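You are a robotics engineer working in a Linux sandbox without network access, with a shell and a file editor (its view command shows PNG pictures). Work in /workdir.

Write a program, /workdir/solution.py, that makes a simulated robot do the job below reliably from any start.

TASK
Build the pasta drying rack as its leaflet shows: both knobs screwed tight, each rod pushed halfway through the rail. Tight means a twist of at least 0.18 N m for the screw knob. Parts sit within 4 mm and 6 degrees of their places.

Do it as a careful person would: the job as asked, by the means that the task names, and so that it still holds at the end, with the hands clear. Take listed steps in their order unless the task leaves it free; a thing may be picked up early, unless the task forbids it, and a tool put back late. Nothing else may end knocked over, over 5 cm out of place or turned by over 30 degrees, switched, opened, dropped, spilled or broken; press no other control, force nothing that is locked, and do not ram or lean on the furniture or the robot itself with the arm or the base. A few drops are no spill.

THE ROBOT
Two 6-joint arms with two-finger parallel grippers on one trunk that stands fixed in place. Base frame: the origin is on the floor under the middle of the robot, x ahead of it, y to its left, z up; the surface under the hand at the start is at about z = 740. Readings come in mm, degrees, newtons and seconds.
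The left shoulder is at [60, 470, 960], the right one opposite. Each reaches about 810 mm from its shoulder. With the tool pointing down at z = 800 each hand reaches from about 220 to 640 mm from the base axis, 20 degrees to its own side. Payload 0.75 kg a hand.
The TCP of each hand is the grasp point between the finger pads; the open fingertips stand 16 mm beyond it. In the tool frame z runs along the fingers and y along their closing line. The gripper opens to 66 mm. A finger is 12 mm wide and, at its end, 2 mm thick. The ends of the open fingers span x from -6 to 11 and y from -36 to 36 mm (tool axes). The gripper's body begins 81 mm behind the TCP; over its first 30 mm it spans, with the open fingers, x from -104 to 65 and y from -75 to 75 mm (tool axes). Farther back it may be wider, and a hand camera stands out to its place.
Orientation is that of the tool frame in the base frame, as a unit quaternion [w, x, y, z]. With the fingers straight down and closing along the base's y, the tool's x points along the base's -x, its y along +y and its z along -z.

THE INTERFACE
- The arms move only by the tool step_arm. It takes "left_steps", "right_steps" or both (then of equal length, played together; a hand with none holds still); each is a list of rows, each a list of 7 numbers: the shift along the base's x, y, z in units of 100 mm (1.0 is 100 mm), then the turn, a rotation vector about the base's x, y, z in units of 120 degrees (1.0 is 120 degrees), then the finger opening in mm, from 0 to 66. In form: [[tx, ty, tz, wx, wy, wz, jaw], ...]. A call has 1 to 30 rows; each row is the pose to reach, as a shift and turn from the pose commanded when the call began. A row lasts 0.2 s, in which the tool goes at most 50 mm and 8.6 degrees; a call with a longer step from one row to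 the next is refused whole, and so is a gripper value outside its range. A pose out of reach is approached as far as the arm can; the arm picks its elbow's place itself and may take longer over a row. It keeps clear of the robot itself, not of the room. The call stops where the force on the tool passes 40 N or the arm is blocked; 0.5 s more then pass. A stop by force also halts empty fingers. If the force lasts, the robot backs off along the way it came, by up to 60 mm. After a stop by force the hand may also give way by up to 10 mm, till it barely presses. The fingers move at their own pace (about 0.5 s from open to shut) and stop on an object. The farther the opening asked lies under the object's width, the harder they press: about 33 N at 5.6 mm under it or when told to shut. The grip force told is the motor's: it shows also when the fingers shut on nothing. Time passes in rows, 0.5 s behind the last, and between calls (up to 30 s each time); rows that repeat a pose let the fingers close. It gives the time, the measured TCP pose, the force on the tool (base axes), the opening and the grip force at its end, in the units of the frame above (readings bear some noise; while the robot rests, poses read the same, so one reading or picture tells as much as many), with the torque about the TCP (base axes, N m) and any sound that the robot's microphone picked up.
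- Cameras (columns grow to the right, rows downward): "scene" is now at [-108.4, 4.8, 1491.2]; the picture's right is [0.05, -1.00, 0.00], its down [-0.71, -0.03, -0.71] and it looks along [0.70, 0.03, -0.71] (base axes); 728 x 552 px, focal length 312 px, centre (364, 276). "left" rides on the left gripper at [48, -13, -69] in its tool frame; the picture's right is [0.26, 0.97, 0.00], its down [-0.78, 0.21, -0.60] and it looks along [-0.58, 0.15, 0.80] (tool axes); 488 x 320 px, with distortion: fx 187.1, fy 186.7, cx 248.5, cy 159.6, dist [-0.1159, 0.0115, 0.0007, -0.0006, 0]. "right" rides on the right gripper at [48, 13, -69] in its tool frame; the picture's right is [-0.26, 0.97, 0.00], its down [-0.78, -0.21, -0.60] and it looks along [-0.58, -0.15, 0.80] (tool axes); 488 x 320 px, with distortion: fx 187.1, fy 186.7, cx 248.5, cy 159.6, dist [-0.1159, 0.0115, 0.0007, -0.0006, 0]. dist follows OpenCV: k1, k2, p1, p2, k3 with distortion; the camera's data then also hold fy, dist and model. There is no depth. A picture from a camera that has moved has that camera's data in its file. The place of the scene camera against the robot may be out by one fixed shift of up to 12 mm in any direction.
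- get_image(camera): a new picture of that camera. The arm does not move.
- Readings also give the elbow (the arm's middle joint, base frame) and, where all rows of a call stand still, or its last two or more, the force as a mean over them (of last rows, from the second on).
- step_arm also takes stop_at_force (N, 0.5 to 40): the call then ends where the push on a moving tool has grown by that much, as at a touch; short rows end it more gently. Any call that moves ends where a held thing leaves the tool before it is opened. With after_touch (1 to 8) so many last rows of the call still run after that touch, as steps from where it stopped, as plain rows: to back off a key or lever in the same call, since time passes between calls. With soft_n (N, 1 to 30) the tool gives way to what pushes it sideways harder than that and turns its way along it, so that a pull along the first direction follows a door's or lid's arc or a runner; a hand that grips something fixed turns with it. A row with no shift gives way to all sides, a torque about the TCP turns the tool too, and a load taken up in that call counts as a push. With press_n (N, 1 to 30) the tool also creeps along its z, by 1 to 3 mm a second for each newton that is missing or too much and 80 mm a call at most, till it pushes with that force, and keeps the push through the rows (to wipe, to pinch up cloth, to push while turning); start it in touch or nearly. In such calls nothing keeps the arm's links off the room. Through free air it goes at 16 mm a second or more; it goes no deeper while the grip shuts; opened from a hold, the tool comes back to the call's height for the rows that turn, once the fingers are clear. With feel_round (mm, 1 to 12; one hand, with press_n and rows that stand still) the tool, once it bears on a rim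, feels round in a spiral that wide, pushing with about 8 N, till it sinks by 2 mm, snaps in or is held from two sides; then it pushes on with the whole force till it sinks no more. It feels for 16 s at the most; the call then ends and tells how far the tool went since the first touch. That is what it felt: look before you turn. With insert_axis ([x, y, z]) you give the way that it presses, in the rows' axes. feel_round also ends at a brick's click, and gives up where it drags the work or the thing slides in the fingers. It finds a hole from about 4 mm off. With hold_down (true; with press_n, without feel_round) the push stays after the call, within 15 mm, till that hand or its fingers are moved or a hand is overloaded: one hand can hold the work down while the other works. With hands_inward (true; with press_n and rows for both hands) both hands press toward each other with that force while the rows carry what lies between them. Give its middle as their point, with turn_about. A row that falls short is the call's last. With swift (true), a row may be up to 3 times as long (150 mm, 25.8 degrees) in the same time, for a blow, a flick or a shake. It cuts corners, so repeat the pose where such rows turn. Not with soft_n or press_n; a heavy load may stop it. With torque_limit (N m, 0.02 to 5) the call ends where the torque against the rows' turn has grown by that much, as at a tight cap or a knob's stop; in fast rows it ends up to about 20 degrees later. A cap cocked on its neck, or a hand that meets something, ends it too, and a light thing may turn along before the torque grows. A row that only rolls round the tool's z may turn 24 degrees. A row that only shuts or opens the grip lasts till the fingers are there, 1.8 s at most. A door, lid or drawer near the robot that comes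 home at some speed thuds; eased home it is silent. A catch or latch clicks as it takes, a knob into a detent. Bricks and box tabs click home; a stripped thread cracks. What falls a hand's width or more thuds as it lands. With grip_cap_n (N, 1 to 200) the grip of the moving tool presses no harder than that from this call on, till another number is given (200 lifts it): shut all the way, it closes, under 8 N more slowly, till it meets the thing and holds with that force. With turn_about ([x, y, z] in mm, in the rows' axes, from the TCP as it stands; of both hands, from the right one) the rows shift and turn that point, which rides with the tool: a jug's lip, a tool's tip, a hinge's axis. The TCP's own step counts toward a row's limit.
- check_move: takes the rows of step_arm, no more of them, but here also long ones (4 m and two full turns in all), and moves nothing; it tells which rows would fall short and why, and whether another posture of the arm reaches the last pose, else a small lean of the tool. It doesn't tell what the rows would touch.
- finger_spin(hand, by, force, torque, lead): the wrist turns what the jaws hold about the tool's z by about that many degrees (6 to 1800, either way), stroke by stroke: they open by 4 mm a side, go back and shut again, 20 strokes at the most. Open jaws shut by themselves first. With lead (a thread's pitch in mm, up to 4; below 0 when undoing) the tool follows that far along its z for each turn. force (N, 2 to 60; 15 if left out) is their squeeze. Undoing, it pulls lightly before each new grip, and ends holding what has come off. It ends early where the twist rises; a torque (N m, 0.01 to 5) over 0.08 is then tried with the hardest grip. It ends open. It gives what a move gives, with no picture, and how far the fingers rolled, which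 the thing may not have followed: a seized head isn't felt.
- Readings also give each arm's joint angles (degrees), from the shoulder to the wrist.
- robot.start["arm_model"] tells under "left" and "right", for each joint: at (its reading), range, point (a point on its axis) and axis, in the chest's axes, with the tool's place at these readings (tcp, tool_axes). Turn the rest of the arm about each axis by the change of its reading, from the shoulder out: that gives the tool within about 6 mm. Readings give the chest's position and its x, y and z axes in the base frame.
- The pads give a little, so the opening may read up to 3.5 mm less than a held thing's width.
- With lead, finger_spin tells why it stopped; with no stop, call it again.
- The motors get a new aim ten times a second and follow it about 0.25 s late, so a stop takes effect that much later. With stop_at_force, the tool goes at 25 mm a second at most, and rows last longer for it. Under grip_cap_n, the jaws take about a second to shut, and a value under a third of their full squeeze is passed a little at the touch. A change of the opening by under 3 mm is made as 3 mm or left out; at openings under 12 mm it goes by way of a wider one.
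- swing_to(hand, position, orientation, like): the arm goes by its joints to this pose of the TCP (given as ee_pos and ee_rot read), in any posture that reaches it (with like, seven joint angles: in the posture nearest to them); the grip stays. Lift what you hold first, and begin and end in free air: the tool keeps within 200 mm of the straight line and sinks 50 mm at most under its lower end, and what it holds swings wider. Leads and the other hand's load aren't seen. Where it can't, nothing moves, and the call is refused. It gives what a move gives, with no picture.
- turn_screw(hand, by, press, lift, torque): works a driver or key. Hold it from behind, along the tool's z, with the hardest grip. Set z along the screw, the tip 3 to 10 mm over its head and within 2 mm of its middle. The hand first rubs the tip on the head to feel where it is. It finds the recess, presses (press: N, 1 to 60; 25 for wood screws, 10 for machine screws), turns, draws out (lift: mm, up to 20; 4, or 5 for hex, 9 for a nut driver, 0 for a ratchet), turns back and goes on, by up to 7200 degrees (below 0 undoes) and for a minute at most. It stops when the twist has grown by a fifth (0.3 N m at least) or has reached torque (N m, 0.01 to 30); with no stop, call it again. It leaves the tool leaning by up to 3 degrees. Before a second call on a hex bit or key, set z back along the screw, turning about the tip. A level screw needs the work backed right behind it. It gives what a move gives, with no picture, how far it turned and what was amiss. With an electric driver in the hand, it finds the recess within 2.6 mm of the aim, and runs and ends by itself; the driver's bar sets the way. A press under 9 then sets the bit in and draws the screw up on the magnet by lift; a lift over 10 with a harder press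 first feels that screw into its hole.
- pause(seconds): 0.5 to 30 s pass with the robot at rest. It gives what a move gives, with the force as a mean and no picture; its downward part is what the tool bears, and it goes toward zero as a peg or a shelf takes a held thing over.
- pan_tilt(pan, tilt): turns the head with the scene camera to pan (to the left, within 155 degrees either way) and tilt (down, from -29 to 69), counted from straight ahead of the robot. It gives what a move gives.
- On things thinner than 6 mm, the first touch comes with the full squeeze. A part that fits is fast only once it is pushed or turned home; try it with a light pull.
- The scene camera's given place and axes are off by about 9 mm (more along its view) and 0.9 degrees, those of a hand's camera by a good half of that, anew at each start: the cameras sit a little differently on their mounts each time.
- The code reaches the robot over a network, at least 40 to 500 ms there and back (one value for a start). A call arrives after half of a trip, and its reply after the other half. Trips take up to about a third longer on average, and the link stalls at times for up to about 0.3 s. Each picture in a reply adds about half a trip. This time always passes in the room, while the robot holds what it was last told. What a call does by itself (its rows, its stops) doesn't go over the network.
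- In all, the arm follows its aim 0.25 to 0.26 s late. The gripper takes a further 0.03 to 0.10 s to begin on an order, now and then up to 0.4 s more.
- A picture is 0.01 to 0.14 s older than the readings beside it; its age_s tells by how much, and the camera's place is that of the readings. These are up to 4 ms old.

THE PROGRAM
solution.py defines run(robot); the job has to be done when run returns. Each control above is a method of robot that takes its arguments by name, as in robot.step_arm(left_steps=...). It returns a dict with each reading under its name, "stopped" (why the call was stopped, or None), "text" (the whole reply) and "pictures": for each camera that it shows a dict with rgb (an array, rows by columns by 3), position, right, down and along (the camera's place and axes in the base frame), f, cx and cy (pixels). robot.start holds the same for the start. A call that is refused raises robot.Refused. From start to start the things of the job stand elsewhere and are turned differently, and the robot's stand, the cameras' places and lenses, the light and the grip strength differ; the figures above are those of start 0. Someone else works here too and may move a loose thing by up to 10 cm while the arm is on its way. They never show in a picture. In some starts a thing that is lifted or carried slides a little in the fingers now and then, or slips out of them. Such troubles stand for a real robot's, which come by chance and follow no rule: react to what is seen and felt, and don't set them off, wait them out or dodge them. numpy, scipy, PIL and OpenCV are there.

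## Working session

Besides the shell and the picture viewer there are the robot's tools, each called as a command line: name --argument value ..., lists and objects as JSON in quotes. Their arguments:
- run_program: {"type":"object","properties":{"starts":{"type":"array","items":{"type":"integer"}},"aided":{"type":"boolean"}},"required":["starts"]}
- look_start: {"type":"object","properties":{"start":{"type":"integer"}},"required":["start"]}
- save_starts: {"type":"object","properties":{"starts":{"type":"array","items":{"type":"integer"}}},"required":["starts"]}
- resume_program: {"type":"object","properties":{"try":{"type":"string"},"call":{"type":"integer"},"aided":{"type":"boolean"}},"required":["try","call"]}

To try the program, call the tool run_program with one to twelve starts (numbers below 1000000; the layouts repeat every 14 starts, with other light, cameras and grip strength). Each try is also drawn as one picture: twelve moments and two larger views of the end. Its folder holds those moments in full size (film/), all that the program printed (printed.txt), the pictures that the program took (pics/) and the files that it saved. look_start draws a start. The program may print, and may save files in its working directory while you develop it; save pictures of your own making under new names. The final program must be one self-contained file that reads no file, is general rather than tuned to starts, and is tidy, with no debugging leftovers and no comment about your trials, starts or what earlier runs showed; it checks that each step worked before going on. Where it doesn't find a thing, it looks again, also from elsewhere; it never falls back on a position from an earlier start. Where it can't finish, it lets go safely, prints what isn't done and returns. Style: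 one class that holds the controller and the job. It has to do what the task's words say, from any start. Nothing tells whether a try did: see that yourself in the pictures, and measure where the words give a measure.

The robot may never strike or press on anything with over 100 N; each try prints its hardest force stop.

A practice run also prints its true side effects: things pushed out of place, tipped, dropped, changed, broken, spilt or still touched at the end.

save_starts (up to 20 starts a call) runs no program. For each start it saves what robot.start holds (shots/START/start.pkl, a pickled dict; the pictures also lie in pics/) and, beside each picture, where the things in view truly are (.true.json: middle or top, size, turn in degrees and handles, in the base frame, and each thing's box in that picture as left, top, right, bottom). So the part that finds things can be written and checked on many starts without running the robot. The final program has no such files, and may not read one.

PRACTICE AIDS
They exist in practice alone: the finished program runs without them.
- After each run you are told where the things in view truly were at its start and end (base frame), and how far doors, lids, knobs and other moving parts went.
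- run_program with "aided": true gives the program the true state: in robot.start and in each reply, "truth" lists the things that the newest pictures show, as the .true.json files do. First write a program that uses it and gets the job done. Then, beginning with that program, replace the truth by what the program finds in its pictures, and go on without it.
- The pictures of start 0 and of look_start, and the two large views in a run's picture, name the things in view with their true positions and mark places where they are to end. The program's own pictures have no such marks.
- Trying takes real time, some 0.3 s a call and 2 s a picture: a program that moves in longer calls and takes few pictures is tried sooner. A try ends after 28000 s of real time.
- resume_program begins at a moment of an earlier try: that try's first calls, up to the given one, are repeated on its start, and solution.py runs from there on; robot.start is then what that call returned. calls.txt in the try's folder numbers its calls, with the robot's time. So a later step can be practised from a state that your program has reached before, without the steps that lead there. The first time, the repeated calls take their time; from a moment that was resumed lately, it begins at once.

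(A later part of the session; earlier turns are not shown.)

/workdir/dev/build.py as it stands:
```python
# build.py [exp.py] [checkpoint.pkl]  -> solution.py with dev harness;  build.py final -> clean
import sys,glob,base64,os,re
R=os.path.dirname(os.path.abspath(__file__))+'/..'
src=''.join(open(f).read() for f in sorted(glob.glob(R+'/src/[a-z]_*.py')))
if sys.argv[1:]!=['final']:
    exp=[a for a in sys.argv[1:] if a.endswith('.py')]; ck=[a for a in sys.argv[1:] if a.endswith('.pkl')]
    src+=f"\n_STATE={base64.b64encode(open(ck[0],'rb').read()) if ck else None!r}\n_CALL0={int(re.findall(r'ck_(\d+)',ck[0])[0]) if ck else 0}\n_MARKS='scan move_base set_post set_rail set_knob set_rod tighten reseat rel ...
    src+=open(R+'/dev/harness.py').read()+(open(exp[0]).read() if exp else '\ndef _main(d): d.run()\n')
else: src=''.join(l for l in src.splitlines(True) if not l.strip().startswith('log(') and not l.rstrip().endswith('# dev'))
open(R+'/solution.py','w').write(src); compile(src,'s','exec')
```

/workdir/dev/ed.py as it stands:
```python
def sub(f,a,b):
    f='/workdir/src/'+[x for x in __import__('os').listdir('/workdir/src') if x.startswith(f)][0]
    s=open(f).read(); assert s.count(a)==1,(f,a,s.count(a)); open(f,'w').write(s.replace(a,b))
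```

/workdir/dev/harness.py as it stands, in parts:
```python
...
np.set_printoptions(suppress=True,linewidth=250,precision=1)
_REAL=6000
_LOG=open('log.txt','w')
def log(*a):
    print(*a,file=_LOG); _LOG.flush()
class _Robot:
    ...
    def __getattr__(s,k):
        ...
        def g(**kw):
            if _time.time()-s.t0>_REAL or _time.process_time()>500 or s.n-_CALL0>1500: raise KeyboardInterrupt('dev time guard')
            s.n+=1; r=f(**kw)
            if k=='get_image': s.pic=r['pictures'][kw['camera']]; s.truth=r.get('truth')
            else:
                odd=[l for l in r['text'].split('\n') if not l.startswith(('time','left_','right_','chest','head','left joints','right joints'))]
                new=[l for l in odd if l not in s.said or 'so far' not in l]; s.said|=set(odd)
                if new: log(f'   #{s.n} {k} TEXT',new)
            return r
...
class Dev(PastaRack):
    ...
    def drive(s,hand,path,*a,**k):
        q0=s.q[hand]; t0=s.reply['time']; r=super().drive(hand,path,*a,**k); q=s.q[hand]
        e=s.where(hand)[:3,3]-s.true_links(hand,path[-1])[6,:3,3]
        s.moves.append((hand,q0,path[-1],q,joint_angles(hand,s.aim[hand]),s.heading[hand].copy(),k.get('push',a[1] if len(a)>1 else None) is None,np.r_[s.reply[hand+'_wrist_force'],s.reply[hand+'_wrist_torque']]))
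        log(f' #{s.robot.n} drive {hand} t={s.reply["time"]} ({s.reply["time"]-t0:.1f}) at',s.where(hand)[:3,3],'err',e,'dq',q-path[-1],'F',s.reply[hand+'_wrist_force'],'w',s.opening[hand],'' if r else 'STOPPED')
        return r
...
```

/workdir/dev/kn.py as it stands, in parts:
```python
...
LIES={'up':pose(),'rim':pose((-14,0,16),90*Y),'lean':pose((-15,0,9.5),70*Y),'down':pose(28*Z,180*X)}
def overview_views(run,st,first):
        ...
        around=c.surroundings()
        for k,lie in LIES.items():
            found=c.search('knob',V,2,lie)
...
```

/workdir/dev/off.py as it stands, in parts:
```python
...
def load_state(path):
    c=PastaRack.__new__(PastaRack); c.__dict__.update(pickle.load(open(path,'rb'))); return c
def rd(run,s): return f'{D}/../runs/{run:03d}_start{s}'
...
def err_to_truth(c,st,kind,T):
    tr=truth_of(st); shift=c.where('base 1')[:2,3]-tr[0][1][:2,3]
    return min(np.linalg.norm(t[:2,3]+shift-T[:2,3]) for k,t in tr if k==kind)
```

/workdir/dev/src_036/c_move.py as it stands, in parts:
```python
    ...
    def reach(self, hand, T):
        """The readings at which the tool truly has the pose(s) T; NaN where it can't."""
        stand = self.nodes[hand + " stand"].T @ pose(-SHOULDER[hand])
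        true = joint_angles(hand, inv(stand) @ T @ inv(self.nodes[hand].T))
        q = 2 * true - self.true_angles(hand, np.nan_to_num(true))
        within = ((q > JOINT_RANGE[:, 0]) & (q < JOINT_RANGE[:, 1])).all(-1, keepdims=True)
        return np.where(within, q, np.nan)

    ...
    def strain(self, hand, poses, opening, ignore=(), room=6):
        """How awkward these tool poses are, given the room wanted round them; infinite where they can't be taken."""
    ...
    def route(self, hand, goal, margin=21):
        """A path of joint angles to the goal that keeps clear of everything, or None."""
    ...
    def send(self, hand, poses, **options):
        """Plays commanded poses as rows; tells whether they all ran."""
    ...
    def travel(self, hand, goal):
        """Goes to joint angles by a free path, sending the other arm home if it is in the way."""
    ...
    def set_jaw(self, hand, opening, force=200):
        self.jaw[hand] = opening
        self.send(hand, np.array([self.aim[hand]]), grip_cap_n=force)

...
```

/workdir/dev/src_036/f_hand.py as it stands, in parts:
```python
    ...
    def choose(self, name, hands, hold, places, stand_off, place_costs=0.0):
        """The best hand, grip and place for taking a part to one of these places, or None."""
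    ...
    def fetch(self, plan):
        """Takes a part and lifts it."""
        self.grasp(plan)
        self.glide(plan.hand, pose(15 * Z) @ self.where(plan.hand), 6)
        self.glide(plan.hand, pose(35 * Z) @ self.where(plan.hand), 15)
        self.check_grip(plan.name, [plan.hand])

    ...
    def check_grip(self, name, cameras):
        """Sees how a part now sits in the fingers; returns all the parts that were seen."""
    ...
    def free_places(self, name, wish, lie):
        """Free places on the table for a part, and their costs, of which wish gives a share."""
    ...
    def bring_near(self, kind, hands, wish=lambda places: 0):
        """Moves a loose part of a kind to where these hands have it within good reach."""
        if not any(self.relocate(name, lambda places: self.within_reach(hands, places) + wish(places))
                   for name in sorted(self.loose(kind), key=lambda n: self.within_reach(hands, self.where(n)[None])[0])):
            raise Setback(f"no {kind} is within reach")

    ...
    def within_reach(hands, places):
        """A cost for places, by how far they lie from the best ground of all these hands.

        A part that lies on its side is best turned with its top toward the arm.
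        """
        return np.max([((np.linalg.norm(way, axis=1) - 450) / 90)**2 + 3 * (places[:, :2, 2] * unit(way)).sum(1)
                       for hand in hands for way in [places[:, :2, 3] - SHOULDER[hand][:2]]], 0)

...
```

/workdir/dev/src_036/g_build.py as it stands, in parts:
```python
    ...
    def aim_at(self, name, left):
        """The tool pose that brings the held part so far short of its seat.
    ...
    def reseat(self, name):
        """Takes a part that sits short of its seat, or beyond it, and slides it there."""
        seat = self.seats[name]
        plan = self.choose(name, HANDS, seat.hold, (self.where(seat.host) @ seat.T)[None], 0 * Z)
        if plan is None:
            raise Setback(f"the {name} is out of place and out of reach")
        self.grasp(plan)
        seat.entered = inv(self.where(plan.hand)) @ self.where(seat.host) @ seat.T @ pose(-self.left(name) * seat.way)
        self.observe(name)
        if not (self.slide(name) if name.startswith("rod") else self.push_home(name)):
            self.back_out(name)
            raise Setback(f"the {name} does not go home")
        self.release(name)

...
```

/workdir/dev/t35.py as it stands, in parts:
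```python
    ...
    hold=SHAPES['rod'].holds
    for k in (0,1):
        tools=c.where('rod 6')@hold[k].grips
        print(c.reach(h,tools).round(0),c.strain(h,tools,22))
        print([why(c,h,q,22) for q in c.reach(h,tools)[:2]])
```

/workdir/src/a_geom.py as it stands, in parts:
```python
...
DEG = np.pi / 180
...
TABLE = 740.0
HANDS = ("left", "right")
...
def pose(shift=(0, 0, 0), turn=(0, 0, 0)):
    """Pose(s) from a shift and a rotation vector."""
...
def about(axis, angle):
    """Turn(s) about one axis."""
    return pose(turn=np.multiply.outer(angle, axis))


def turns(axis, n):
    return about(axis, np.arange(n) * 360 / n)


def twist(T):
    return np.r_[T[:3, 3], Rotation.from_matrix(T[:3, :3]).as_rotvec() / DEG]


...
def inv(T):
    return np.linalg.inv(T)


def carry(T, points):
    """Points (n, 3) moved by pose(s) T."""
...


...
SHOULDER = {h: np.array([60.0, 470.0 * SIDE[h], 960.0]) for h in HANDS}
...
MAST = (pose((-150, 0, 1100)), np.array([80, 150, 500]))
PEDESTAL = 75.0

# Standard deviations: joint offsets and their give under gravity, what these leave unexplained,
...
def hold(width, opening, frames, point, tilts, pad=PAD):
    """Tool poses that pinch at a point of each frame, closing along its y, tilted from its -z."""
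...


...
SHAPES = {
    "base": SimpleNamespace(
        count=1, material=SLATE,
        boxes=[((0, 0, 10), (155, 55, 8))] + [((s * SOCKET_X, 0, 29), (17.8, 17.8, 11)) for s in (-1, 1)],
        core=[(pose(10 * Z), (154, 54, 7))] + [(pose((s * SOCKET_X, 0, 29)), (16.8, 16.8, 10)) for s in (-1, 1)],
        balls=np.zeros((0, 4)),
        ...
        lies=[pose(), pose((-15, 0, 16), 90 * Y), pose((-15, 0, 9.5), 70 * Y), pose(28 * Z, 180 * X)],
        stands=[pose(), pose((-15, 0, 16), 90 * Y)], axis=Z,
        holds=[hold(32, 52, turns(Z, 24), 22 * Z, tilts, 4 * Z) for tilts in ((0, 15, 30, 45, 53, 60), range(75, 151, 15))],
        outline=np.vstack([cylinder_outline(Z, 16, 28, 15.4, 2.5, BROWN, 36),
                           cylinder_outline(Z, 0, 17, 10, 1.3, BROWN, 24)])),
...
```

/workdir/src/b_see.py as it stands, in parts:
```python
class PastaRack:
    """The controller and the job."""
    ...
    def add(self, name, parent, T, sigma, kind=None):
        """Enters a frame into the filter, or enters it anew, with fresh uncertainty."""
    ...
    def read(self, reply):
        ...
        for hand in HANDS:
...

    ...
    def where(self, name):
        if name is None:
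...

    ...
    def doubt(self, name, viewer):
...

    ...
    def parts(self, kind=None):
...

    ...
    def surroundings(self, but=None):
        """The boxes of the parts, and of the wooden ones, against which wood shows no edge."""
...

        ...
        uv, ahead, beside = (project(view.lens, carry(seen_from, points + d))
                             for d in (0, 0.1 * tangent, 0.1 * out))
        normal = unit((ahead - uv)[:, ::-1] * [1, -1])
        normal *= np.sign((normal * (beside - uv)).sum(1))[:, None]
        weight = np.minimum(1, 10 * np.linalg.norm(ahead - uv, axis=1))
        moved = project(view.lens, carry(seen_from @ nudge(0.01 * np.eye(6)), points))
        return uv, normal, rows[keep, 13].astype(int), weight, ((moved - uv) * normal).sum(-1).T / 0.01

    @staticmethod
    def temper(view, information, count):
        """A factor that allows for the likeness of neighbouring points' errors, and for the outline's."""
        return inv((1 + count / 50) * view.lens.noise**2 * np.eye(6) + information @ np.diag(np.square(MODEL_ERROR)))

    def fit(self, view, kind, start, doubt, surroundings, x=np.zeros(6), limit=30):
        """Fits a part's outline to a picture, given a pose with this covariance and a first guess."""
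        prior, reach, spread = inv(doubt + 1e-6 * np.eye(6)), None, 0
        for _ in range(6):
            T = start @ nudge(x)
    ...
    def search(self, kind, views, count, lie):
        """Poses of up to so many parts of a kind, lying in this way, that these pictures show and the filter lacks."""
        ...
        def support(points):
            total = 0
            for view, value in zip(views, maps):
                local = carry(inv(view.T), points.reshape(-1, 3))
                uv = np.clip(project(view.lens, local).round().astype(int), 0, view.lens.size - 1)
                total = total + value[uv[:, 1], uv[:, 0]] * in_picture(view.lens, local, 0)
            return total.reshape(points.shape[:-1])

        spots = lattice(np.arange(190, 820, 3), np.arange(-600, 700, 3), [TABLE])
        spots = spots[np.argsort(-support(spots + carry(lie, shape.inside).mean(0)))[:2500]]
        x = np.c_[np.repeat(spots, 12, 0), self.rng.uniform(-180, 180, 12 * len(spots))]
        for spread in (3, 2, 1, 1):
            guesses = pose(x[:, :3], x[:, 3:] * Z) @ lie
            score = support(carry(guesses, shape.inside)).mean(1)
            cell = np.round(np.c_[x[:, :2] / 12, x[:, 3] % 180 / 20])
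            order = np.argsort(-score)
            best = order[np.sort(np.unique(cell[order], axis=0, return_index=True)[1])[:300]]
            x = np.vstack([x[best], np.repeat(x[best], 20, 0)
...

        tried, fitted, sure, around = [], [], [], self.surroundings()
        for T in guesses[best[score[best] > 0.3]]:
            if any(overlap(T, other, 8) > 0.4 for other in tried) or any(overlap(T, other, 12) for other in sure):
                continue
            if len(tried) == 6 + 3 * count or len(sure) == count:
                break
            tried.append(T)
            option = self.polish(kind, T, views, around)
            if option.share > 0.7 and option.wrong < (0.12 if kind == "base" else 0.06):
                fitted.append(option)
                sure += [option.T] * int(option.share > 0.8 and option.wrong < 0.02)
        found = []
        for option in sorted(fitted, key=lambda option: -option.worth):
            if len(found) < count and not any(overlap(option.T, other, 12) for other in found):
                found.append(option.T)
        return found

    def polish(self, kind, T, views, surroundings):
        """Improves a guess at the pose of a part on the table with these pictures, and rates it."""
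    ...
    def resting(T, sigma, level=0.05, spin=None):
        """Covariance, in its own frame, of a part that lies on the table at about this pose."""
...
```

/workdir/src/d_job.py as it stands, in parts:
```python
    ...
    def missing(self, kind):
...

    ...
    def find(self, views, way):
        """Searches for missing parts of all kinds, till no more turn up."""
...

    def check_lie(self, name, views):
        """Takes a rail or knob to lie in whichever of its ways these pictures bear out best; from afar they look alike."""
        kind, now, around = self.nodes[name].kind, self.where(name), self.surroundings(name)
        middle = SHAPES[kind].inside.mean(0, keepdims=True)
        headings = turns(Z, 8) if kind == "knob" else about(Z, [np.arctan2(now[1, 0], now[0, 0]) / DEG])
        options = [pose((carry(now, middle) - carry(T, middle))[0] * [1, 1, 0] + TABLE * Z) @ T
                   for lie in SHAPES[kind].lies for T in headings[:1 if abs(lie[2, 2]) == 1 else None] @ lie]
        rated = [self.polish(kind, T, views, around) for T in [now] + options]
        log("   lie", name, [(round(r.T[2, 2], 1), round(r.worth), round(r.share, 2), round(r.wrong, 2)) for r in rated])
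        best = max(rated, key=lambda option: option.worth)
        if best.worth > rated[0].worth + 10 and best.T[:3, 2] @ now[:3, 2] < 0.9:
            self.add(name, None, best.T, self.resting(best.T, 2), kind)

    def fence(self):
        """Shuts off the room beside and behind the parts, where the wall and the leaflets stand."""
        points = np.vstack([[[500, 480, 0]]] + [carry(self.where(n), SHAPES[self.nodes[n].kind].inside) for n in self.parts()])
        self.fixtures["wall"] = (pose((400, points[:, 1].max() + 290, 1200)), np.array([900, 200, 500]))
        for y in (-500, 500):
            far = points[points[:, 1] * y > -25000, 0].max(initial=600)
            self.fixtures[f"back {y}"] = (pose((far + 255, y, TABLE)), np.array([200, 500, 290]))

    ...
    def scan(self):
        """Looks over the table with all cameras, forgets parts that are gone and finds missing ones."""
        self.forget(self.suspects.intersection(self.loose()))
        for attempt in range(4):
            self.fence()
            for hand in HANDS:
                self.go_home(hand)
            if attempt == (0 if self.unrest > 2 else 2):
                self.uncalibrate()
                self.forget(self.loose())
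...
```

```bash
cd /workdir/dev; python3 - <<'EOF'
from ed import sub
sub('b_','''            option = self.polish(kind, T, views, around)
            if option.share > 0.7 and''','''            option = self.polish(kind, T, views, around)
            if kind == "knob" and lie[2, 2] < 1 and option.share > 0.4:
                option = self.best_lie(kind, T, views, around)
            if option.share > 0.7 and''')
sub('b_','''    @staticmethod
    def tally(fits):''','''    def best_lie(self, kind, T, views, surroundings):
        """Tries a rail or knob at about the pose T in all the ways that it may lie, which look alike from afar."""
        middle = SHAPES[kind].inside.mean(0, keepdims=True)
        headings = turns(Z, 8) if kind == "knob" else about(Z, [np.arctan2(T[1, 0], T[0, 0]) / DEG])
        others = [pose((carry(T, middle) - carry(other, middle))[0] * [1, 1, 0] + TABLE * Z) @ other
                  for lie in SHAPES[kind].lies for other in headings[:1 if abs(lie[2, 2]) == 1 else None] @ lie]
        rated = [self.polish(kind, other, views, surroundings) for other in [T] + others]
        log("   lie", kind, T[:2, 3].round(), [f"{r.T[2, 2]:.1f}:{r.worth:.0f},{r.share:.2f},{r.wrong:.2f}" for r in [rated[0]] + sorted(rated[1:], key=lambda r: -r.worth)[:4]])
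        return max(rated, key=lambda option: option.worth + 10 * (option is rated[0]))

    @staticmethod
    def tally(fits):''')
import re
s=open('/workdir/src/d_job.py').read()
a=s.index('    def check_lie('); b=s.index('    def fence(')
s=s[:a]+'''    def check_lie(self, name, views):
        """Takes a rail or knob to lie in whichever way these pictures bear out best."""
        kind, now = self.nodes[name].kind, self.where(name)
        T = self.best_lie(kind, now, views, self.surroundings(name)).T
        if T[:3, 2] @ now[:3, 2] < 0.97:
            self.add(name, None, T, self.resting(T, 2), kind)

'''+s[b:]
open('/workdir/src/d_job.py','w').write(s)
s=open('kn.py').read()
s=s[:s.index('        for k,lie in LIES')]+'''        for k in (0,1):
            t=time.time(); found=c.search('knob',V,2,SHAPES['knob'].lies[k])
            print('  ',k,round(time.time()-t),'s',[(T[:2,3].round().tolist(),T[2,2].round(1).item(),round(p.worth),round(p.share,2).item(),round(p.wrong,3).item()) for T in found for p in [c.polish('knob',T,V,around)]],flush=True)
'''
s=s.replace("LIES={","import off; off.log=print\nLIES={")
open('kn.py','w').write(s)
EOF
(timeout 560 python3 kn.py 161 163 164 > o1.txt 2>&1 &) ; timeout 560 python3 kn.py 166 168 170 > o2.txt 2>&1; sleep 15; cat o1.txt o2.txt
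```

```text
== 161 65 [69, 71, 73, 77, 79, 81, 83]
   0 8 s [([583.0, 193.0], 1.0, 192, 0.8, 0.0), ([496.0, 33.0], 1.0, 174, 0.89, 0.0)]
   lie knob [569. 206.] ['0.0:208,0.82,0.01', '-0.0:276,0.92,0.00', '0.3:206,0.83,0.00', '1.0:196,0.80,0.00', '0.0:194,0.80,0.01']
   lie knob [802. 289.] ['0.0:111,0.69,0.06', '0.3:138,0.89,0.04', '0.0:128,0.67,0.05', '0.0:114,0.70,0.06', '0.3:106,0.62,0.04']
   lie knob [780. 337.] ['0.0:72,0.59,0.08', '0.0:120,0.75,0.04', '0.3:104,0.61,0.05', '0.0:84,0.64,0.05', '0.3:83,0.64,0.07']
   lie knob [786. 327.] ['-0.0:79,0.58,0.07', '0.3:176,0.91,0.00', '0.3:128,0.80,0.01', '-0.0:116,0.70,0.05', '0.3:106,0.62,0.05']
   1 16 s [([598.0, 203.0], -0.0, 276, 0.92, 0.0), ([812.0, 315.0], 0.3, 131, 0.91, 0.023)]
== 161 274 [278, 280, 282, 286, 288, 291, 294]
   0 9 s [([586.0, 197.0], 1.0, 216, 0.75, 0.0), ([587.0, 251.0], 1.0, 198, 0.71, 0.0)]
   lie knob [594. 180.] ['-0.0:196,0.66,0.00', '-0.0:329,0.91,0.00', '0.3:280,0.89,0.00', '0.0:220,0.67,0.03', '-0.0:216,0.81,0.01']
   lie knob [590. 235.] ['0.0:218,0.75,0.01', '-0.0:340,0.91,0.00', '0.0:323,0.90,0.00', '0.3:288,0.90,0.00', '0.3:263,0.86,0.00']
   1 10 s [([602.0, 260.0], -0.0, 340, 0.91, 0.0), ([600.0, 207.0], -0.0, 329, 0.91, 0.0)]
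== 163 96 [100, 102, 104, 108, 110, 112, 114]
   0 6 s [([623.0, -109.0], 1.0, 361, 0.91, 0.0)]
   lie knob [ 647. -110.] ['-0.0:226,0.73,0.00', '1.0:362,0.91,0.00', '0.3:248,0.85,0.00', '0.3:242,0.88,0.01', '0.3:240,0.86,0.00']
   lie knob [249. -20.] ['0.0:187,0.74,0.01', '-0.0:330,0.92,0.00', '0.3:228,0.85,0.00', '0.0:196,0.79,0.02', '0.3:190,0.78,0.00']
   1 12 s [([623.0, -109.0], 1.0, 362, 0.91, 0.0), ([268.0, -41.0], -0.0, 329, 0.92, 0.0)]
== 163 214 [218, 220, 222, 226, 228, 230, 232]
   0 6 s [([755.0, 206.0], 1.0, 94, 0.71, 0.067)]
   lie knob [266. -50.] ['0.0:173,0.75,0.00', '0.3:198,0.80,0.00', '0.3:194,0.79,0.00', '0.0:172,0.75,0.00', '-0.0:131,0.67,0.02']
   lie knob [786. 168.] ['0.0:34,0.50,0.06', '-0.0:103,0.57,0.06', '0.3:102,0.81,0.07', '0.3:102,0.61,0.10', '0.3:92,0.58,0.03']
   lie knob [237. -52.] ['0.0:122,0.75,0.00', '0.0:150,0.78,0.00', '-0.0:143,0.75,0.00', '0.3:141,0.78,0.00', '0.0:120,0.74,0.02']
   lie knob [784. 192.] ['0.0:82,0.61,0.09', '0.0:132,0.73,0.07', '0.3:100,0.57,0.06', '-0.0:98,0.58,0.08', '0.3:95,0.64,0.04']
   lie knob [263. -65.] ['0.0:81,0.55,0.17', '0.3:98,0.66,0.02', '0.3:86,0.60,0.04', '-0.0:68,0.54,0.09', '-0.0:56,0.52,0.08']
   lie knob [822. 229.] ['-0.0:28,0.57,0.11', '0.3:100,0.75,0.06', '0.3:73,0.68,0.03', '0.3:61,0.63,0.08', '0.3:58,0.64,0.06']
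   lie knob [823. 193.] ['-0.0:16,0.56,0.11', '0.3:59,0.65,0.04', '-0.0:48,0.63,0.05', '0.3:42,0.61,0.07', '-1.0:38,0.76,0.06']
   lie knob [782. 232.] ['0.0:48,0.49,0.05', '0.3:112,0.62,0.06', '0.0:100,0.65,0.05', '0.0:96,0.69,0.08', '0.3:94,0.62,0.10']
   lie knob [772. 193.] ['0.0:64,0.56,0.12', '-0.0:110,0.59,0.07', '0.0:108,0.67,0.08', '0.3:102,0.62,0.10', '0.3:96,0.59,0.07']
   lie knob [828. 209.] ['0.0:39,0.56,0.07', '-0.0:114,0.73,0.06', '0.3:114,0.89,0.05', '0.3:90,0.67,0.04', '0.3:88,0.69,0.06']
   1 25 s [([267.0, -50.0], 0.3, 195, 0.8, 0.0), ([265.0, -49.0], 0.0, 150, 0.78, 0.0)]
== 164 62 [66, 68, 70, 74, 76, 78, 80]
   0 9 s [([569.0, 148.0], 1.0, 243, 0.91, 0.0), ([243.0, -128.0], 1.0, 185, 0.76, 0.01)]
   lie knob [ 237. -113.] ['-0.0:296,0.89,0.00', '-0.0:296,0.89,0.00', '0.3:198,0.81,0.01', '-0.0:190,0.73,0.03', '1.0:184,0.76,0.01']
   lie knob [586. 134.] ['0.0:149,0.69,0.00', '1.0:244,0.91,0.00', '0.3:200,0.89,0.00', '-1.0:188,0.84,0.00', '0.3:180,0.81,0.00']
   1 12 s [([235.0, -113.0], -0.0, 296, 0.89, 0.0), ([569.0, 148.0], 1.0, 244, 0.91, 0.0)]
== 164 190 [194, 196, 199, 204, 206, 208, 210]
   0 7 s [([393.0, 244.0], 1.0, 169, 0.89, 0.05), ([250.0, -126.0], 1.0, 145, 0.77, 0.013)]
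   lie knob [381. 253.] ['-0.0:124,0.72,0.02', '-1.0:228,0.91,0.00', '1.0:168,0.89,0.05', '-0.0:168,0.80,0.01', '0.3:162,0.83,0.00']
   lie knob [ 269. -128.] ['0.0:158,0.80,0.06', '-0.0:232,0.89,0.00', '0.3:160,0.83,0.02', '0.3:158,0.87,0.00', '0.3:154,0.85,0.06']
   1 12 s [([242.0, -111.0], -0.0, 232, 0.89, 0.0), ([399.0, 246.0], -1.0, 228, 0.91, 0.0)]
== 166 62 [66, 68, 70, 75, 77, 79, 81]
   0 9 s [([581.0, -423.0], 1.0, 252, 0.92, 0.0), ([311.0, -171.0], 1.0, 182, 0.88, 0.016)]
   lie knob [ 313. -190.] ['-0.0:168,0.85,0.05', '-1.0:304,0.90,0.00', '0.3:215,0.75,0.00', '0.3:204,0.83,0.02', '0.0:202,0.77,0.03']
   lie knob [ 593. -445.] ['0.0:182,0.75,0.00', '1.0:250,0.92,0.00', '0.3:195,0.90,0.00', '0.0:182,0.75,0.00', '0.3:176,0.85,0.00']
   1 12 s [([316.0, -174.0], -1.0, 304, 0.9, 0.0), ([581.0, -423.0], 1.0, 250, 0.92, 0.0)]
== 166 229 [233, 235, 238, 242, 244, 246, 248]
   0 9 s []
   lie knob [ 311. -187.] ['-0.0:158,0.70,0.06', '-1.0:320,0.91,0.00', '1.0:214,0.88,0.06', '0.3:203,0.89,0.04', '0.3:202,0.83,0.04']
   lie knob [ 416. -501.] ['0.0:204,0.76,0.00', '0.3:208,0.81,0.02', '0.0:182,0.74,0.01', '-0.0:178,0.77,0.00', '-1.0:142,0.73,0.07']
   lie knob [ 424. -506.] ['-0.0:36,0.51,0.14', '-0.0:174,0.76,0.00', '0.3:138,0.68,0.00', '-1.0:137,0.71,0.07', '-0.0:133,0.63,0.00']
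   lie knob [812. -33.] ['-0.0:27,0.53,0.09', '0.3:78,0.58,0.07', '0.3:72,0.64,0.06', '0.0:70,0.72,0.07', '0.3:64,0.60,0.08']
   lie knob [819. -46.] ['0.0:52,0.60,0.06', '-0.0:73,0.71,0.07', '-0.0:68,0.68,0.09', '0.0:64,0.59,0.07', '0.3:62,0.53,0.05']
   lie knob [813. -14.] ['0.0:44,0.49,0.07', '0.3:56,0.57,0.06', '0.3:56,0.65,0.09', '0.0:54,0.54,0.03', '-0.0:52,0.59,0.08']
   lie knob [755.   2.] ['0.0:51,0.59,0.08', '0.3:96,0.58,0.06', '-0.0:81,0.55,0.11', '0.0:74,0.59,0.09', '0.0:72,0.58,0.11']
   lie knob [756. -13.] ['0.0:20,0.44,0.18', '0.0:92,0.65,0.07', '0.3:92,0.62,0.05', '0.3:88,0.59,0.10', '0.3:68,0.61,0.11']
   lie knob [756. -74.] ['0.0:30,0.62,0.15', '0.3:82,0.58,0.08', '0.3:77,0.65,0.09', '0.3:76,0.71,0.09', '-0.0:68,0.64,0.11']
   1 30 s [([319.0, -172.0], -1.0, 318, 0.91, 0.0), ([417.0, -498.0], 0.0, 206, 0.76, 0.0)]
== 168 66 [70, 72, 74, 78, 80, 82, 84]
   0 10 s [([585.0, 82.0], 1.0, 282, 0.91, 0.0), ([291.0, -90.0], 1.0, 195, 0.78, 0.006)]
   lie knob [284. -74.] ['0.0:278,0.87,0.00', '0.3:310,0.90,0.00', '0.3:308,0.90,0.00', '0.0:275,0.87,0.00', '1.0:198,0.79,0.01']
   lie knob [573.  92.] ['-0.0:184,0.82,0.00', '1.0:279,0.91,0.00', '0.3:222,0.86,0.00', '0.0:212,0.82,0.00', '0.3:205,0.90,0.02']
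   1 12 s [([286.0, -76.0], 0.3, 310, 0.9, 0.0), ([585.0, 82.0], 1.0, 279, 0.91, 0.0)]
== 168 214 [218, 220, 223, 227, 229, 232, 234]
   0 8 s [([582.0, 86.0], 1.0, 280, 0.91, 0.0), ([289.0, -92.0], 1.0, 168, 0.9, 0.013)]
   lie knob [579.  69.] ['-0.0:214,0.91,0.00', '1.0:277,0.91,0.00', '0.3:206,0.81,0.01', '0.3:206,0.91,0.00', '0.3:186,0.84,0.00']
   lie knob [ 286. -106.] ['-0.0:160,0.87,0.00', '-1.0:228,0.91,0.00', '1.0:175,0.91,0.02', '0.3:170,0.79,0.00', '0.0:154,0.73,0.00']
   1 13 s [([582.0, 86.0], 1.0, 277, 0.91, 0.0), ([295.0, -92.0], -1.0, 228, 0.91, 0.0)]
== 168 261 [266, 268, 271, 275, 277, 279, 281]
   0 6 s [([289.0, -92.0], 1.0, 234, 0.91, 0.0), ([484.0, 233.0], 1.0, 192, 0.86, 0.003)]
   lie knob [ 286. -110.] ['0.0:176,0.81,0.01', '-1.0:280,0.91,0.00', '1.0:234,0.91,0.00', '0.3:194,0.80,0.01', '0.3:180,0.79,0.00']
   lie knob [504. 242.] ['0.0:194,0.91,0.03', '-1.0:306,0.92,0.00', '0.3:220,0.85,0.00', '1.0:198,0.85,0.01', '0.3:196,0.77,0.00']
   1 12 s [([490.0, 235.0], -1.0, 306, 0.92, 0.0), ([295.0, -93.0], -1.0, 280, 0.91, 0.0)]
== 170 67 [73, 75, 77, 81, 83, 85, 87]
   0 6 s [([426.0, 47.0], 1.0, 344, 0.91, 0.0)]
   lie knob [414.  38.] ['0.0:226,0.77,0.00', '1.0:344,0.91,0.00', '-1.0:308,0.91,0.00', '0.3:247,0.81,0.00', '0.0:232,0.77,0.00']
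   lie knob [ 566. -214.] ['0.0:104,0.64,0.00', '-1.0:164,0.75,0.00', '0.3:160,0.78,0.00', '0.3:159,0.69,0.00', '0.3:150,0.72,0.00']
   lie knob [778.  36.] ['0.0:22,0.50,0.12', '-0.0:90,0.68,0.09', '1.0:64,0.66,0.09', '0.3:62,0.64,0.07', '-0.0:60,0.54,0.09']
   lie knob [783. -66.] ['0.0:-4,0.45,0.12', '0.0:58,0.53,0.04', '0.3:56,0.57,0.09', '0.3:50,0.49,0.12', '0.3:45,0.66,0.06']
   lie knob [ 519. -197.] ['-0.0:121,0.59,0.00', '0.3:162,0.70,0.00', '-1.0:159,0.75,0.00', '0.3:156,0.75,0.00', '0.0:153,0.68,0.00']
   lie knob [788.  27.] ['-0.0:10,0.43,0.14', '-0.0:64,0.61,0.10', '0.0:54,0.64,0.07', '0.3:54,0.57,0.10', '0.3:50,0.55,0.09']
   lie knob [763.  38.] ['0.0:43,0.53,0.10', '0.3:74,0.64,0.04', '0.0:74,0.67,0.06', '0.3:68,0.71,0.07', '0.0:62,0.59,0.09']
   lie knob [772. -12.] ['-0.0:59,0.56,0.11', '-0.0:86,0.73,0.10', '0.0:78,0.66,0.08', '-0.0:75,0.64,0.10', '0.3:75,0.58,0.11']
   lie knob [769. -24.] ['-0.0:34,0.50,0.08', '0.3:112,0.68,0.07', '0.3:92,0.63,0.13', '0.3:88,0.87,0.06', '-0.0:81,0.59,0.08']
   lie knob [778.  -9.] ['0.0:92,0.64,0.09', '1.0:82,0.59,0.10', '0.0:79,0.57,0.08', '0.3:75,0.62,0.08', '0.3:74,0.65,0.05']
   1 27 s [([426.0, 47.0], 1.0, 344, 0.91, 0.0), ([545.0, -201.0], -1.0, 159, 0.75, 0.004)]
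== 170 206 [210, 212, 214, 218, 220, 223, 226]
   0 4 s [([303.0, 27.0], 1.0, 220, 0.75, 0.006)]
   lie knob [324.  28.] ['-0.0:192,0.68,0.03', '0.3:360,0.92,0.00', '0.3:360,0.92,0.00', '-0.0:302,0.88,0.00', '0.0:289,0.89,0.00']
   lie knob [771.  23.] ['0.0:54,0.54,0.05', '-0.0:150,0.62,0.04', '1.0:102,0.58,0.08', '-0.0:96,0.63,0.08', '0.3:90,0.56,0.06']
   lie knob [788. -48.] ['-0.0:18,0.43,0.06', '0.0:113,0.73,0.07', '0.3:112,0.65,0.08', '0.3:90,0.73,0.05', '1.0:82,0.67,0.10']
   lie knob [ 549. -198.] ['-0.0:32,0.44,0.01', '0.3:178,0.78,0.00', '0.0:162,0.79,0.00', '0.3:146,0.67,0.01', '-1.0:146,0.72,0.00']
   lie knob [775.  -9.] ['-0.0:74,0.58,0.06', '0.0:112,0.65,0.05', '0.3:112,0.66,0.05', '1.0:110,0.63,0.08', '0.0:108,0.67,0.07']
   lie knob [801.   8.] ['0.0:65,0.60,0.06', '0.0:120,0.69,0.08', '0.3:111,0.63,0.06', '0.0:100,0.67,0.07', '1.0:90,0.64,0.09']
   lie knob [788. -32.] ['-0.0:34,0.42,0.08', '0.0:102,0.72,0.08', '1.0:84,0.66,0.09', '0.3:76,0.59,0.08', '0.0:65,0.66,0.12']
   lie knob [790.  50.] ['0.0:-4,0.48,0.12', '0.3:102,0.60,0.07', '0.0:76,0.65,0.04', '0.3:56,0.70,0.04', '0.0:41,0.60,0.07']
   1 20 s [([300.0, 40.0], 0.3, 362, 0.92, 0.0), ([559.0, -212.0], 0.3, 182, 0.78, 0.0)]
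```

```bash
cd /workdir/dev; python3 - <<'EOF'
from ed import sub
sub('b_','''            if kind == "knob" and lie[2, 2] < 1 and option.share > 0.4:''','''            if kind == "knob" and option.share > 0.6:''')
sub('b_','''        spots = spots[np.argsort(-support(''','''        if kind == "knob":
            spots = spots[np.min([np.linalg.norm(spots - SHOULDER[hand], axis=1) for hand in HANDS], 0) < ARM_SPAN]
        spots = spots[np.argsort(-support(''')
sub('a_','''PEDESTAL = 75.0
''','''PEDESTAL, ARM_SPAN = 75.0, 790.0
''')
sub('d_','''@ now[:3, 2] < 0.97:''','''@ now[:3, 2] < 0.99:''')
sub('a_','''        stands=[pose(), pose((-15, 0, 16), 90 * Y)], axis=Z,
        holds=[hold(32, 52, turns(Z, 24), 22 * Z, tilts, 4 * Z) for tilts in ((0, 15, 30, 45, 53, 60), range(75, 151, 15))],
''','''        stands=[pose(), pose((-15, 0, 22), 105 * Y)], axis=Z,
        holds=[hold(32, 52, turns(Z, 24), 22 * Z, (0, 15, 30, 45, 53, 60), 4 * Z),
               hold(32, 52, turns(Z, 24), 21 * Z, (75, 90, 105, 120, 143, 150, 157), 11 * Z)],
''')
sub('g_','''        if plan is None:
            return self.bring_near("knob", HANDS)
''','''        if plan is None:
            self.bring_near("knob", HANDS)
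            return self.scan()
''')
EOF
cat > kn3.py <<'EOF'
from off import *
import off; off.log=lambda *a:0
for st,ck,name in ((164,295,'knob 1'),(166,329,'knob 1'),(168,239,'knob 2'),(168,312,'knob 1'),(161,146,'knob 2'),(161,372,'knob 1')):
    c=load_state(f'{rd(37,st)}/ck_{ck}.pkl'); shape=SHAPES['knob']; print(st,twist(c.where(name)))
    for rep in range(2):
      for k,lie in enumerate(shape.stands):
        t=time.time(); places,costs=c.free_places(name,lambda p:c.within_reach(HANDS,p),lie)
        for j,h in enumerate(shape.holds):
            p=c.choose(name,HANDS,h,places,45*Z,costs)
            if p: print('   stand',k,'hold',j,p.hand,round(p.cost,1),'tilt',np.degrees(np.arccos(-p.grip[2,2])).round(),'pick z',(c.where(name)@p.grip)[:3,2],'place',places[p.place][:2,3],(places[p.place]@p.grip)[:3,2],round(time.time()-t,1))
EOF
python3 kn3.py
```

```text
164 [ 397.25  243.39  768.03 -179.99    0.31    0.01]
   stand 1 hold 1 left 2.2 tilt 157.0 pick z [-0.34  0.2  -0.92] place [321.34  61.31] [-0.71 -0.34 -0.61] 0.8
   stand 1 hold 1 left 2.1 tilt 150.0 pick z [-0.5   0.   -0.87] place [272.59  70.33] [-0.67 -0.22 -0.71] 0.8
166 [ 317.07 -171.89  768.01 -179.97    2.74   -0.01]
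   stand 1 hold 1 right 3.1 tilt 150.0 pick z [-0.36 -0.34 -0.87] place [258.51 -90.1 ] [-0.64  0.3  -0.7 ] 0.5
   stand 1 hold 1 right 2.7 tilt 143.0 pick z [ 0.14 -0.59 -0.8 ] place [273.59   5.79] [-0.6   0.19 -0.78] 0.4
168 [ 292.77  -93.22  768.01 -179.99   -0.61   -0.01]
   stand 1 hold 1 left 2.4 tilt 150.0 pick z [-0.13 -0.48 -0.87] place [264.54   1.08] [-0.66 -0.25 -0.71] 0.7
   stand 1 hold 1 right 2.3 tilt 157.0 pick z [ 0.   -0.39 -0.92] place [ 271.78 -100.81] [-0.67  0.41 -0.61] 0.7
168 [ 489.21  235.43  768.01  125.05 -129.47    0.  ]
   stand 1 hold 1 left 3.4 tilt 150.0 pick z [-0.26 -0.42 -0.87] place [279.81  13.57] [-0.64 -0.29 -0.71] 0.5
   stand 1 hold 1 left 2.0 tilt 150.0 pick z [ 0.15  0.48 -0.87] place [264.85  51.29] [-0.71 -0.13 -0.7 ] 0.6
161 [ 597.96  200.23  749.5    83.15   29.74 -118.73]
   stand 0 hold 0 left 3.6 tilt 30.0 pick z [ 0.58  0.31 -0.75] place [245.44  11.05] [-0.5  -0.06 -0.87] 0.2
   stand 1 hold 1 left 4.0 tilt 90.0 pick z [ 0.09 -0.57 -0.81] place [351.02 -68.39] [ 0.18 -0.29 -0.94] 0.2
   stand 0 hold 0 left 3.8 tilt 30.0 pick z [ 0.58  0.31 -0.75] place [255.24 -25.84] [-0.49 -0.11 -0.87] 0.2
   stand 1 hold 1 left 4.6 tilt 75.0 pick z [ 0.1  -0.24 -0.97] place [353.72 -72.4 ] [-0.08 -0.49 -0.87] 0.2
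161 [ 598.06  260.94  749.48   77.7    35.64 -110.95]
   stand 0 hold 0 left 5.6 tilt 45.0 pick z [ 0.56  0.11 -0.82] place [254.46  29.05] [-0.61 -0.35 -0.71] 0.1
   stand 1 hold 1 left 3.5 tilt 105.0 pick z [ 0.02 -0.72 -0.7 ] place [267.77 -27.45] [-0.    0.07 -1.  ] 0.2
   stand 0 hold 0 left 5.2 tilt 45.0 pick z [ 0.56  0.11 -0.82] place [241.35  26.72] [-0.67 -0.23 -0.71] 0.1
   stand 1 hold 1 left 3.7 tilt 90.0 pick z [-0.02 -0.42 -0.91] place [353.62 -33.25] [ 0.27 -0.01 -0.96] 0.2
```

```bash
cd /workdir/dev; cat > kn4.py <<'EOF'
import sys
from off import *
import off; off.log=lambda *a:0
from kn import overview_views
off.log=lambda *a:0
for a in sys.argv[1:]:
    run,st=map(int,a.split(':'))
    c,V=overview_views(run,st,0); t=time.time()
    V=[v for v in V if v.base is not None and np.trace(v.doubt[3:,3:])<2.5**2]
    for way in range(3): c.find(V,way)
    print(a,round(time.time()-t),'s missing',[n for k in SHAPES for n in c.missing(k)],[(round(err_to_truth(c,st,'knob',c.where(n))),c.where(n)[2,2].round(1).item()) for n in c.parts('knob')],flush=True)
EOF
(timeout 570 python3 kn4.py 30:{148..159} > o1.txt 2>&1 &) ; timeout 570 python3 kn4.py 28:{136..147} > o2.txt 2>&1; sleep 8; cat o1.txt o2.txt
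```

```text
30:148 44 s missing [] [(2, 1.0), (2, 1.0)]
30:149 40 s missing [] [(3, 1.0), (4, 1.0)]
30:150 36 s missing [] [(1, 1.0), (3, 1.0)]
30:151 27 s missing [] [(1, 1.0), (1, 1.0)]
30:152 34 s missing [] [(2, 1.0), (2, 1.0)]
30:153 45 s missing [] [(0, 1.0), (2, 1.0)]
30:154 33 s missing [] [(1, 1.0), (2, 1.0)]
30:155 35 s missing [] [(3, 1.0), (3, 1.0)]
30:156 39 s missing [] [(2, 1.0), (4, 1.0)]
30:157 39 s missing [] [(1, 1.0), (2, 1.0)]
30:158 43 s missing [] [(3, 1.0), (2, 1.0)]
30:159 39 s missing [] [(4, 1.0), (3, 1.0)]
28:136 35 s missing [] [(2, 1.0), (1, 1.0)]
28:137 37 s missing [] [(2, 1.0), (3, 1.0)]
28:138 36 s missing [] [(4, 1.0), (5, 1.0)]
28:139 35 s missing [] [(4, 1.0), (5, 1.0)]
28:140 37 s missing [] [(2, 1.0), (3, 1.0)]
28:141 39 s missing [] [(1, 1.0), (0, 1.0)]
28:142 42 s missing [] [(3, 1.0), (1, 1.0)]
28:143 35 s missing [] [(3, 1.0), (3, 1.0)]
28:144 36 s missing [] [(6, 1.0), (5, 1.0)]
28:145 50 s missing [] [(2, 1.0), (1, 1.0)]
28:146 38 s missing [] [(2, 1.0), (1, 1.0)]
28:147 41 s missing [] [(1, 1.0), (2, 1.0)]
```

```bash
cd /workdir; sed -i 's/_time.process_time()>500/_time.process_time()>1100/; s/^_REAL=6000/_REAL=3300/' dev/harness.py
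cat > dev/e15.py <<'EOF'
def _main(d):
    r=np.random.default_rng(int(abs(d.reply['left_ee_pos'][0]*1000+d.reply['right_ee_pos'][1]*10)))
    modes=['tilt',None,'transit',None] if r.random()<.5 else ['transit',None,'tilt',None]
    def drop(s,plan,mode):
        log('FORCED DROP',mode,plan.name,twist(s.where(plan.name)),'T22',s.where(plan.name)[2,2]); s.set_jaw(plan.hand,s.opening[plan.hand]+10); s.send(plan.hand,np.array([s.aim[plan.hand]]*4)); s.set_jaw(plan.hand,0); s.check_grip(plan.name,[plan.hand])
    def insert(s,plan,**seat):
        name,hand=plan.name,plan.hand
        mode=modes.pop(0) if name.startswith('knob') and modes else None
        if name.startswith('knob'): log('INSERT',name,'T22',s.where(name)[2,2].round(2),'tilt',np.degrees(np.arccos(-plan.grip[2,2])).round())
        if mode is None: return PastaRack.insert(s,plan,**seat)
        s.seats[name]=SimpleNamespace(hold=plan.hold,entered=None,lead=np.zeros(3),**seat)
        s.fetch(plan)
        if mode=='transit':
            path=s.route(hand,s.reach(hand,s.aim_at(name,seat['depth']+30)))
            s.drive(hand,path[:max(2,int(len(path)*r.uniform(.3,1.1)))])
        else:
            places,costs=s.free_places(name,lambda p:s.within_reach([hand],p),pose()); tilt=r.uniform(50,100)
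            while True:
                T=pose([0,0,r.uniform(45,60)])@np.repeat(places[:25],24,0)@np.tile(turns(Z,24),(25,1,1))
                T=T@about(Y,tilt)@about(Z,r.uniform(0,360,len(T)))
                c=s.strain(hand,T@inv(s.nodes[name].T),50)
                if np.isfinite(c.min()): break
                tilt-=8
            s.travel(hand,s.reach(hand,T[c.argmin()]@inv(s.nodes[name].T)))
        drop(s,plan,mode)
    Dev.insert=insert
    def set_rod(s): raise KeyboardInterrupt('knobs done')
    Dev.set_rod=set_rod
    d.run()
EOF
python3 dev/build.py dev/e15.py
```

```text
(no output)
```

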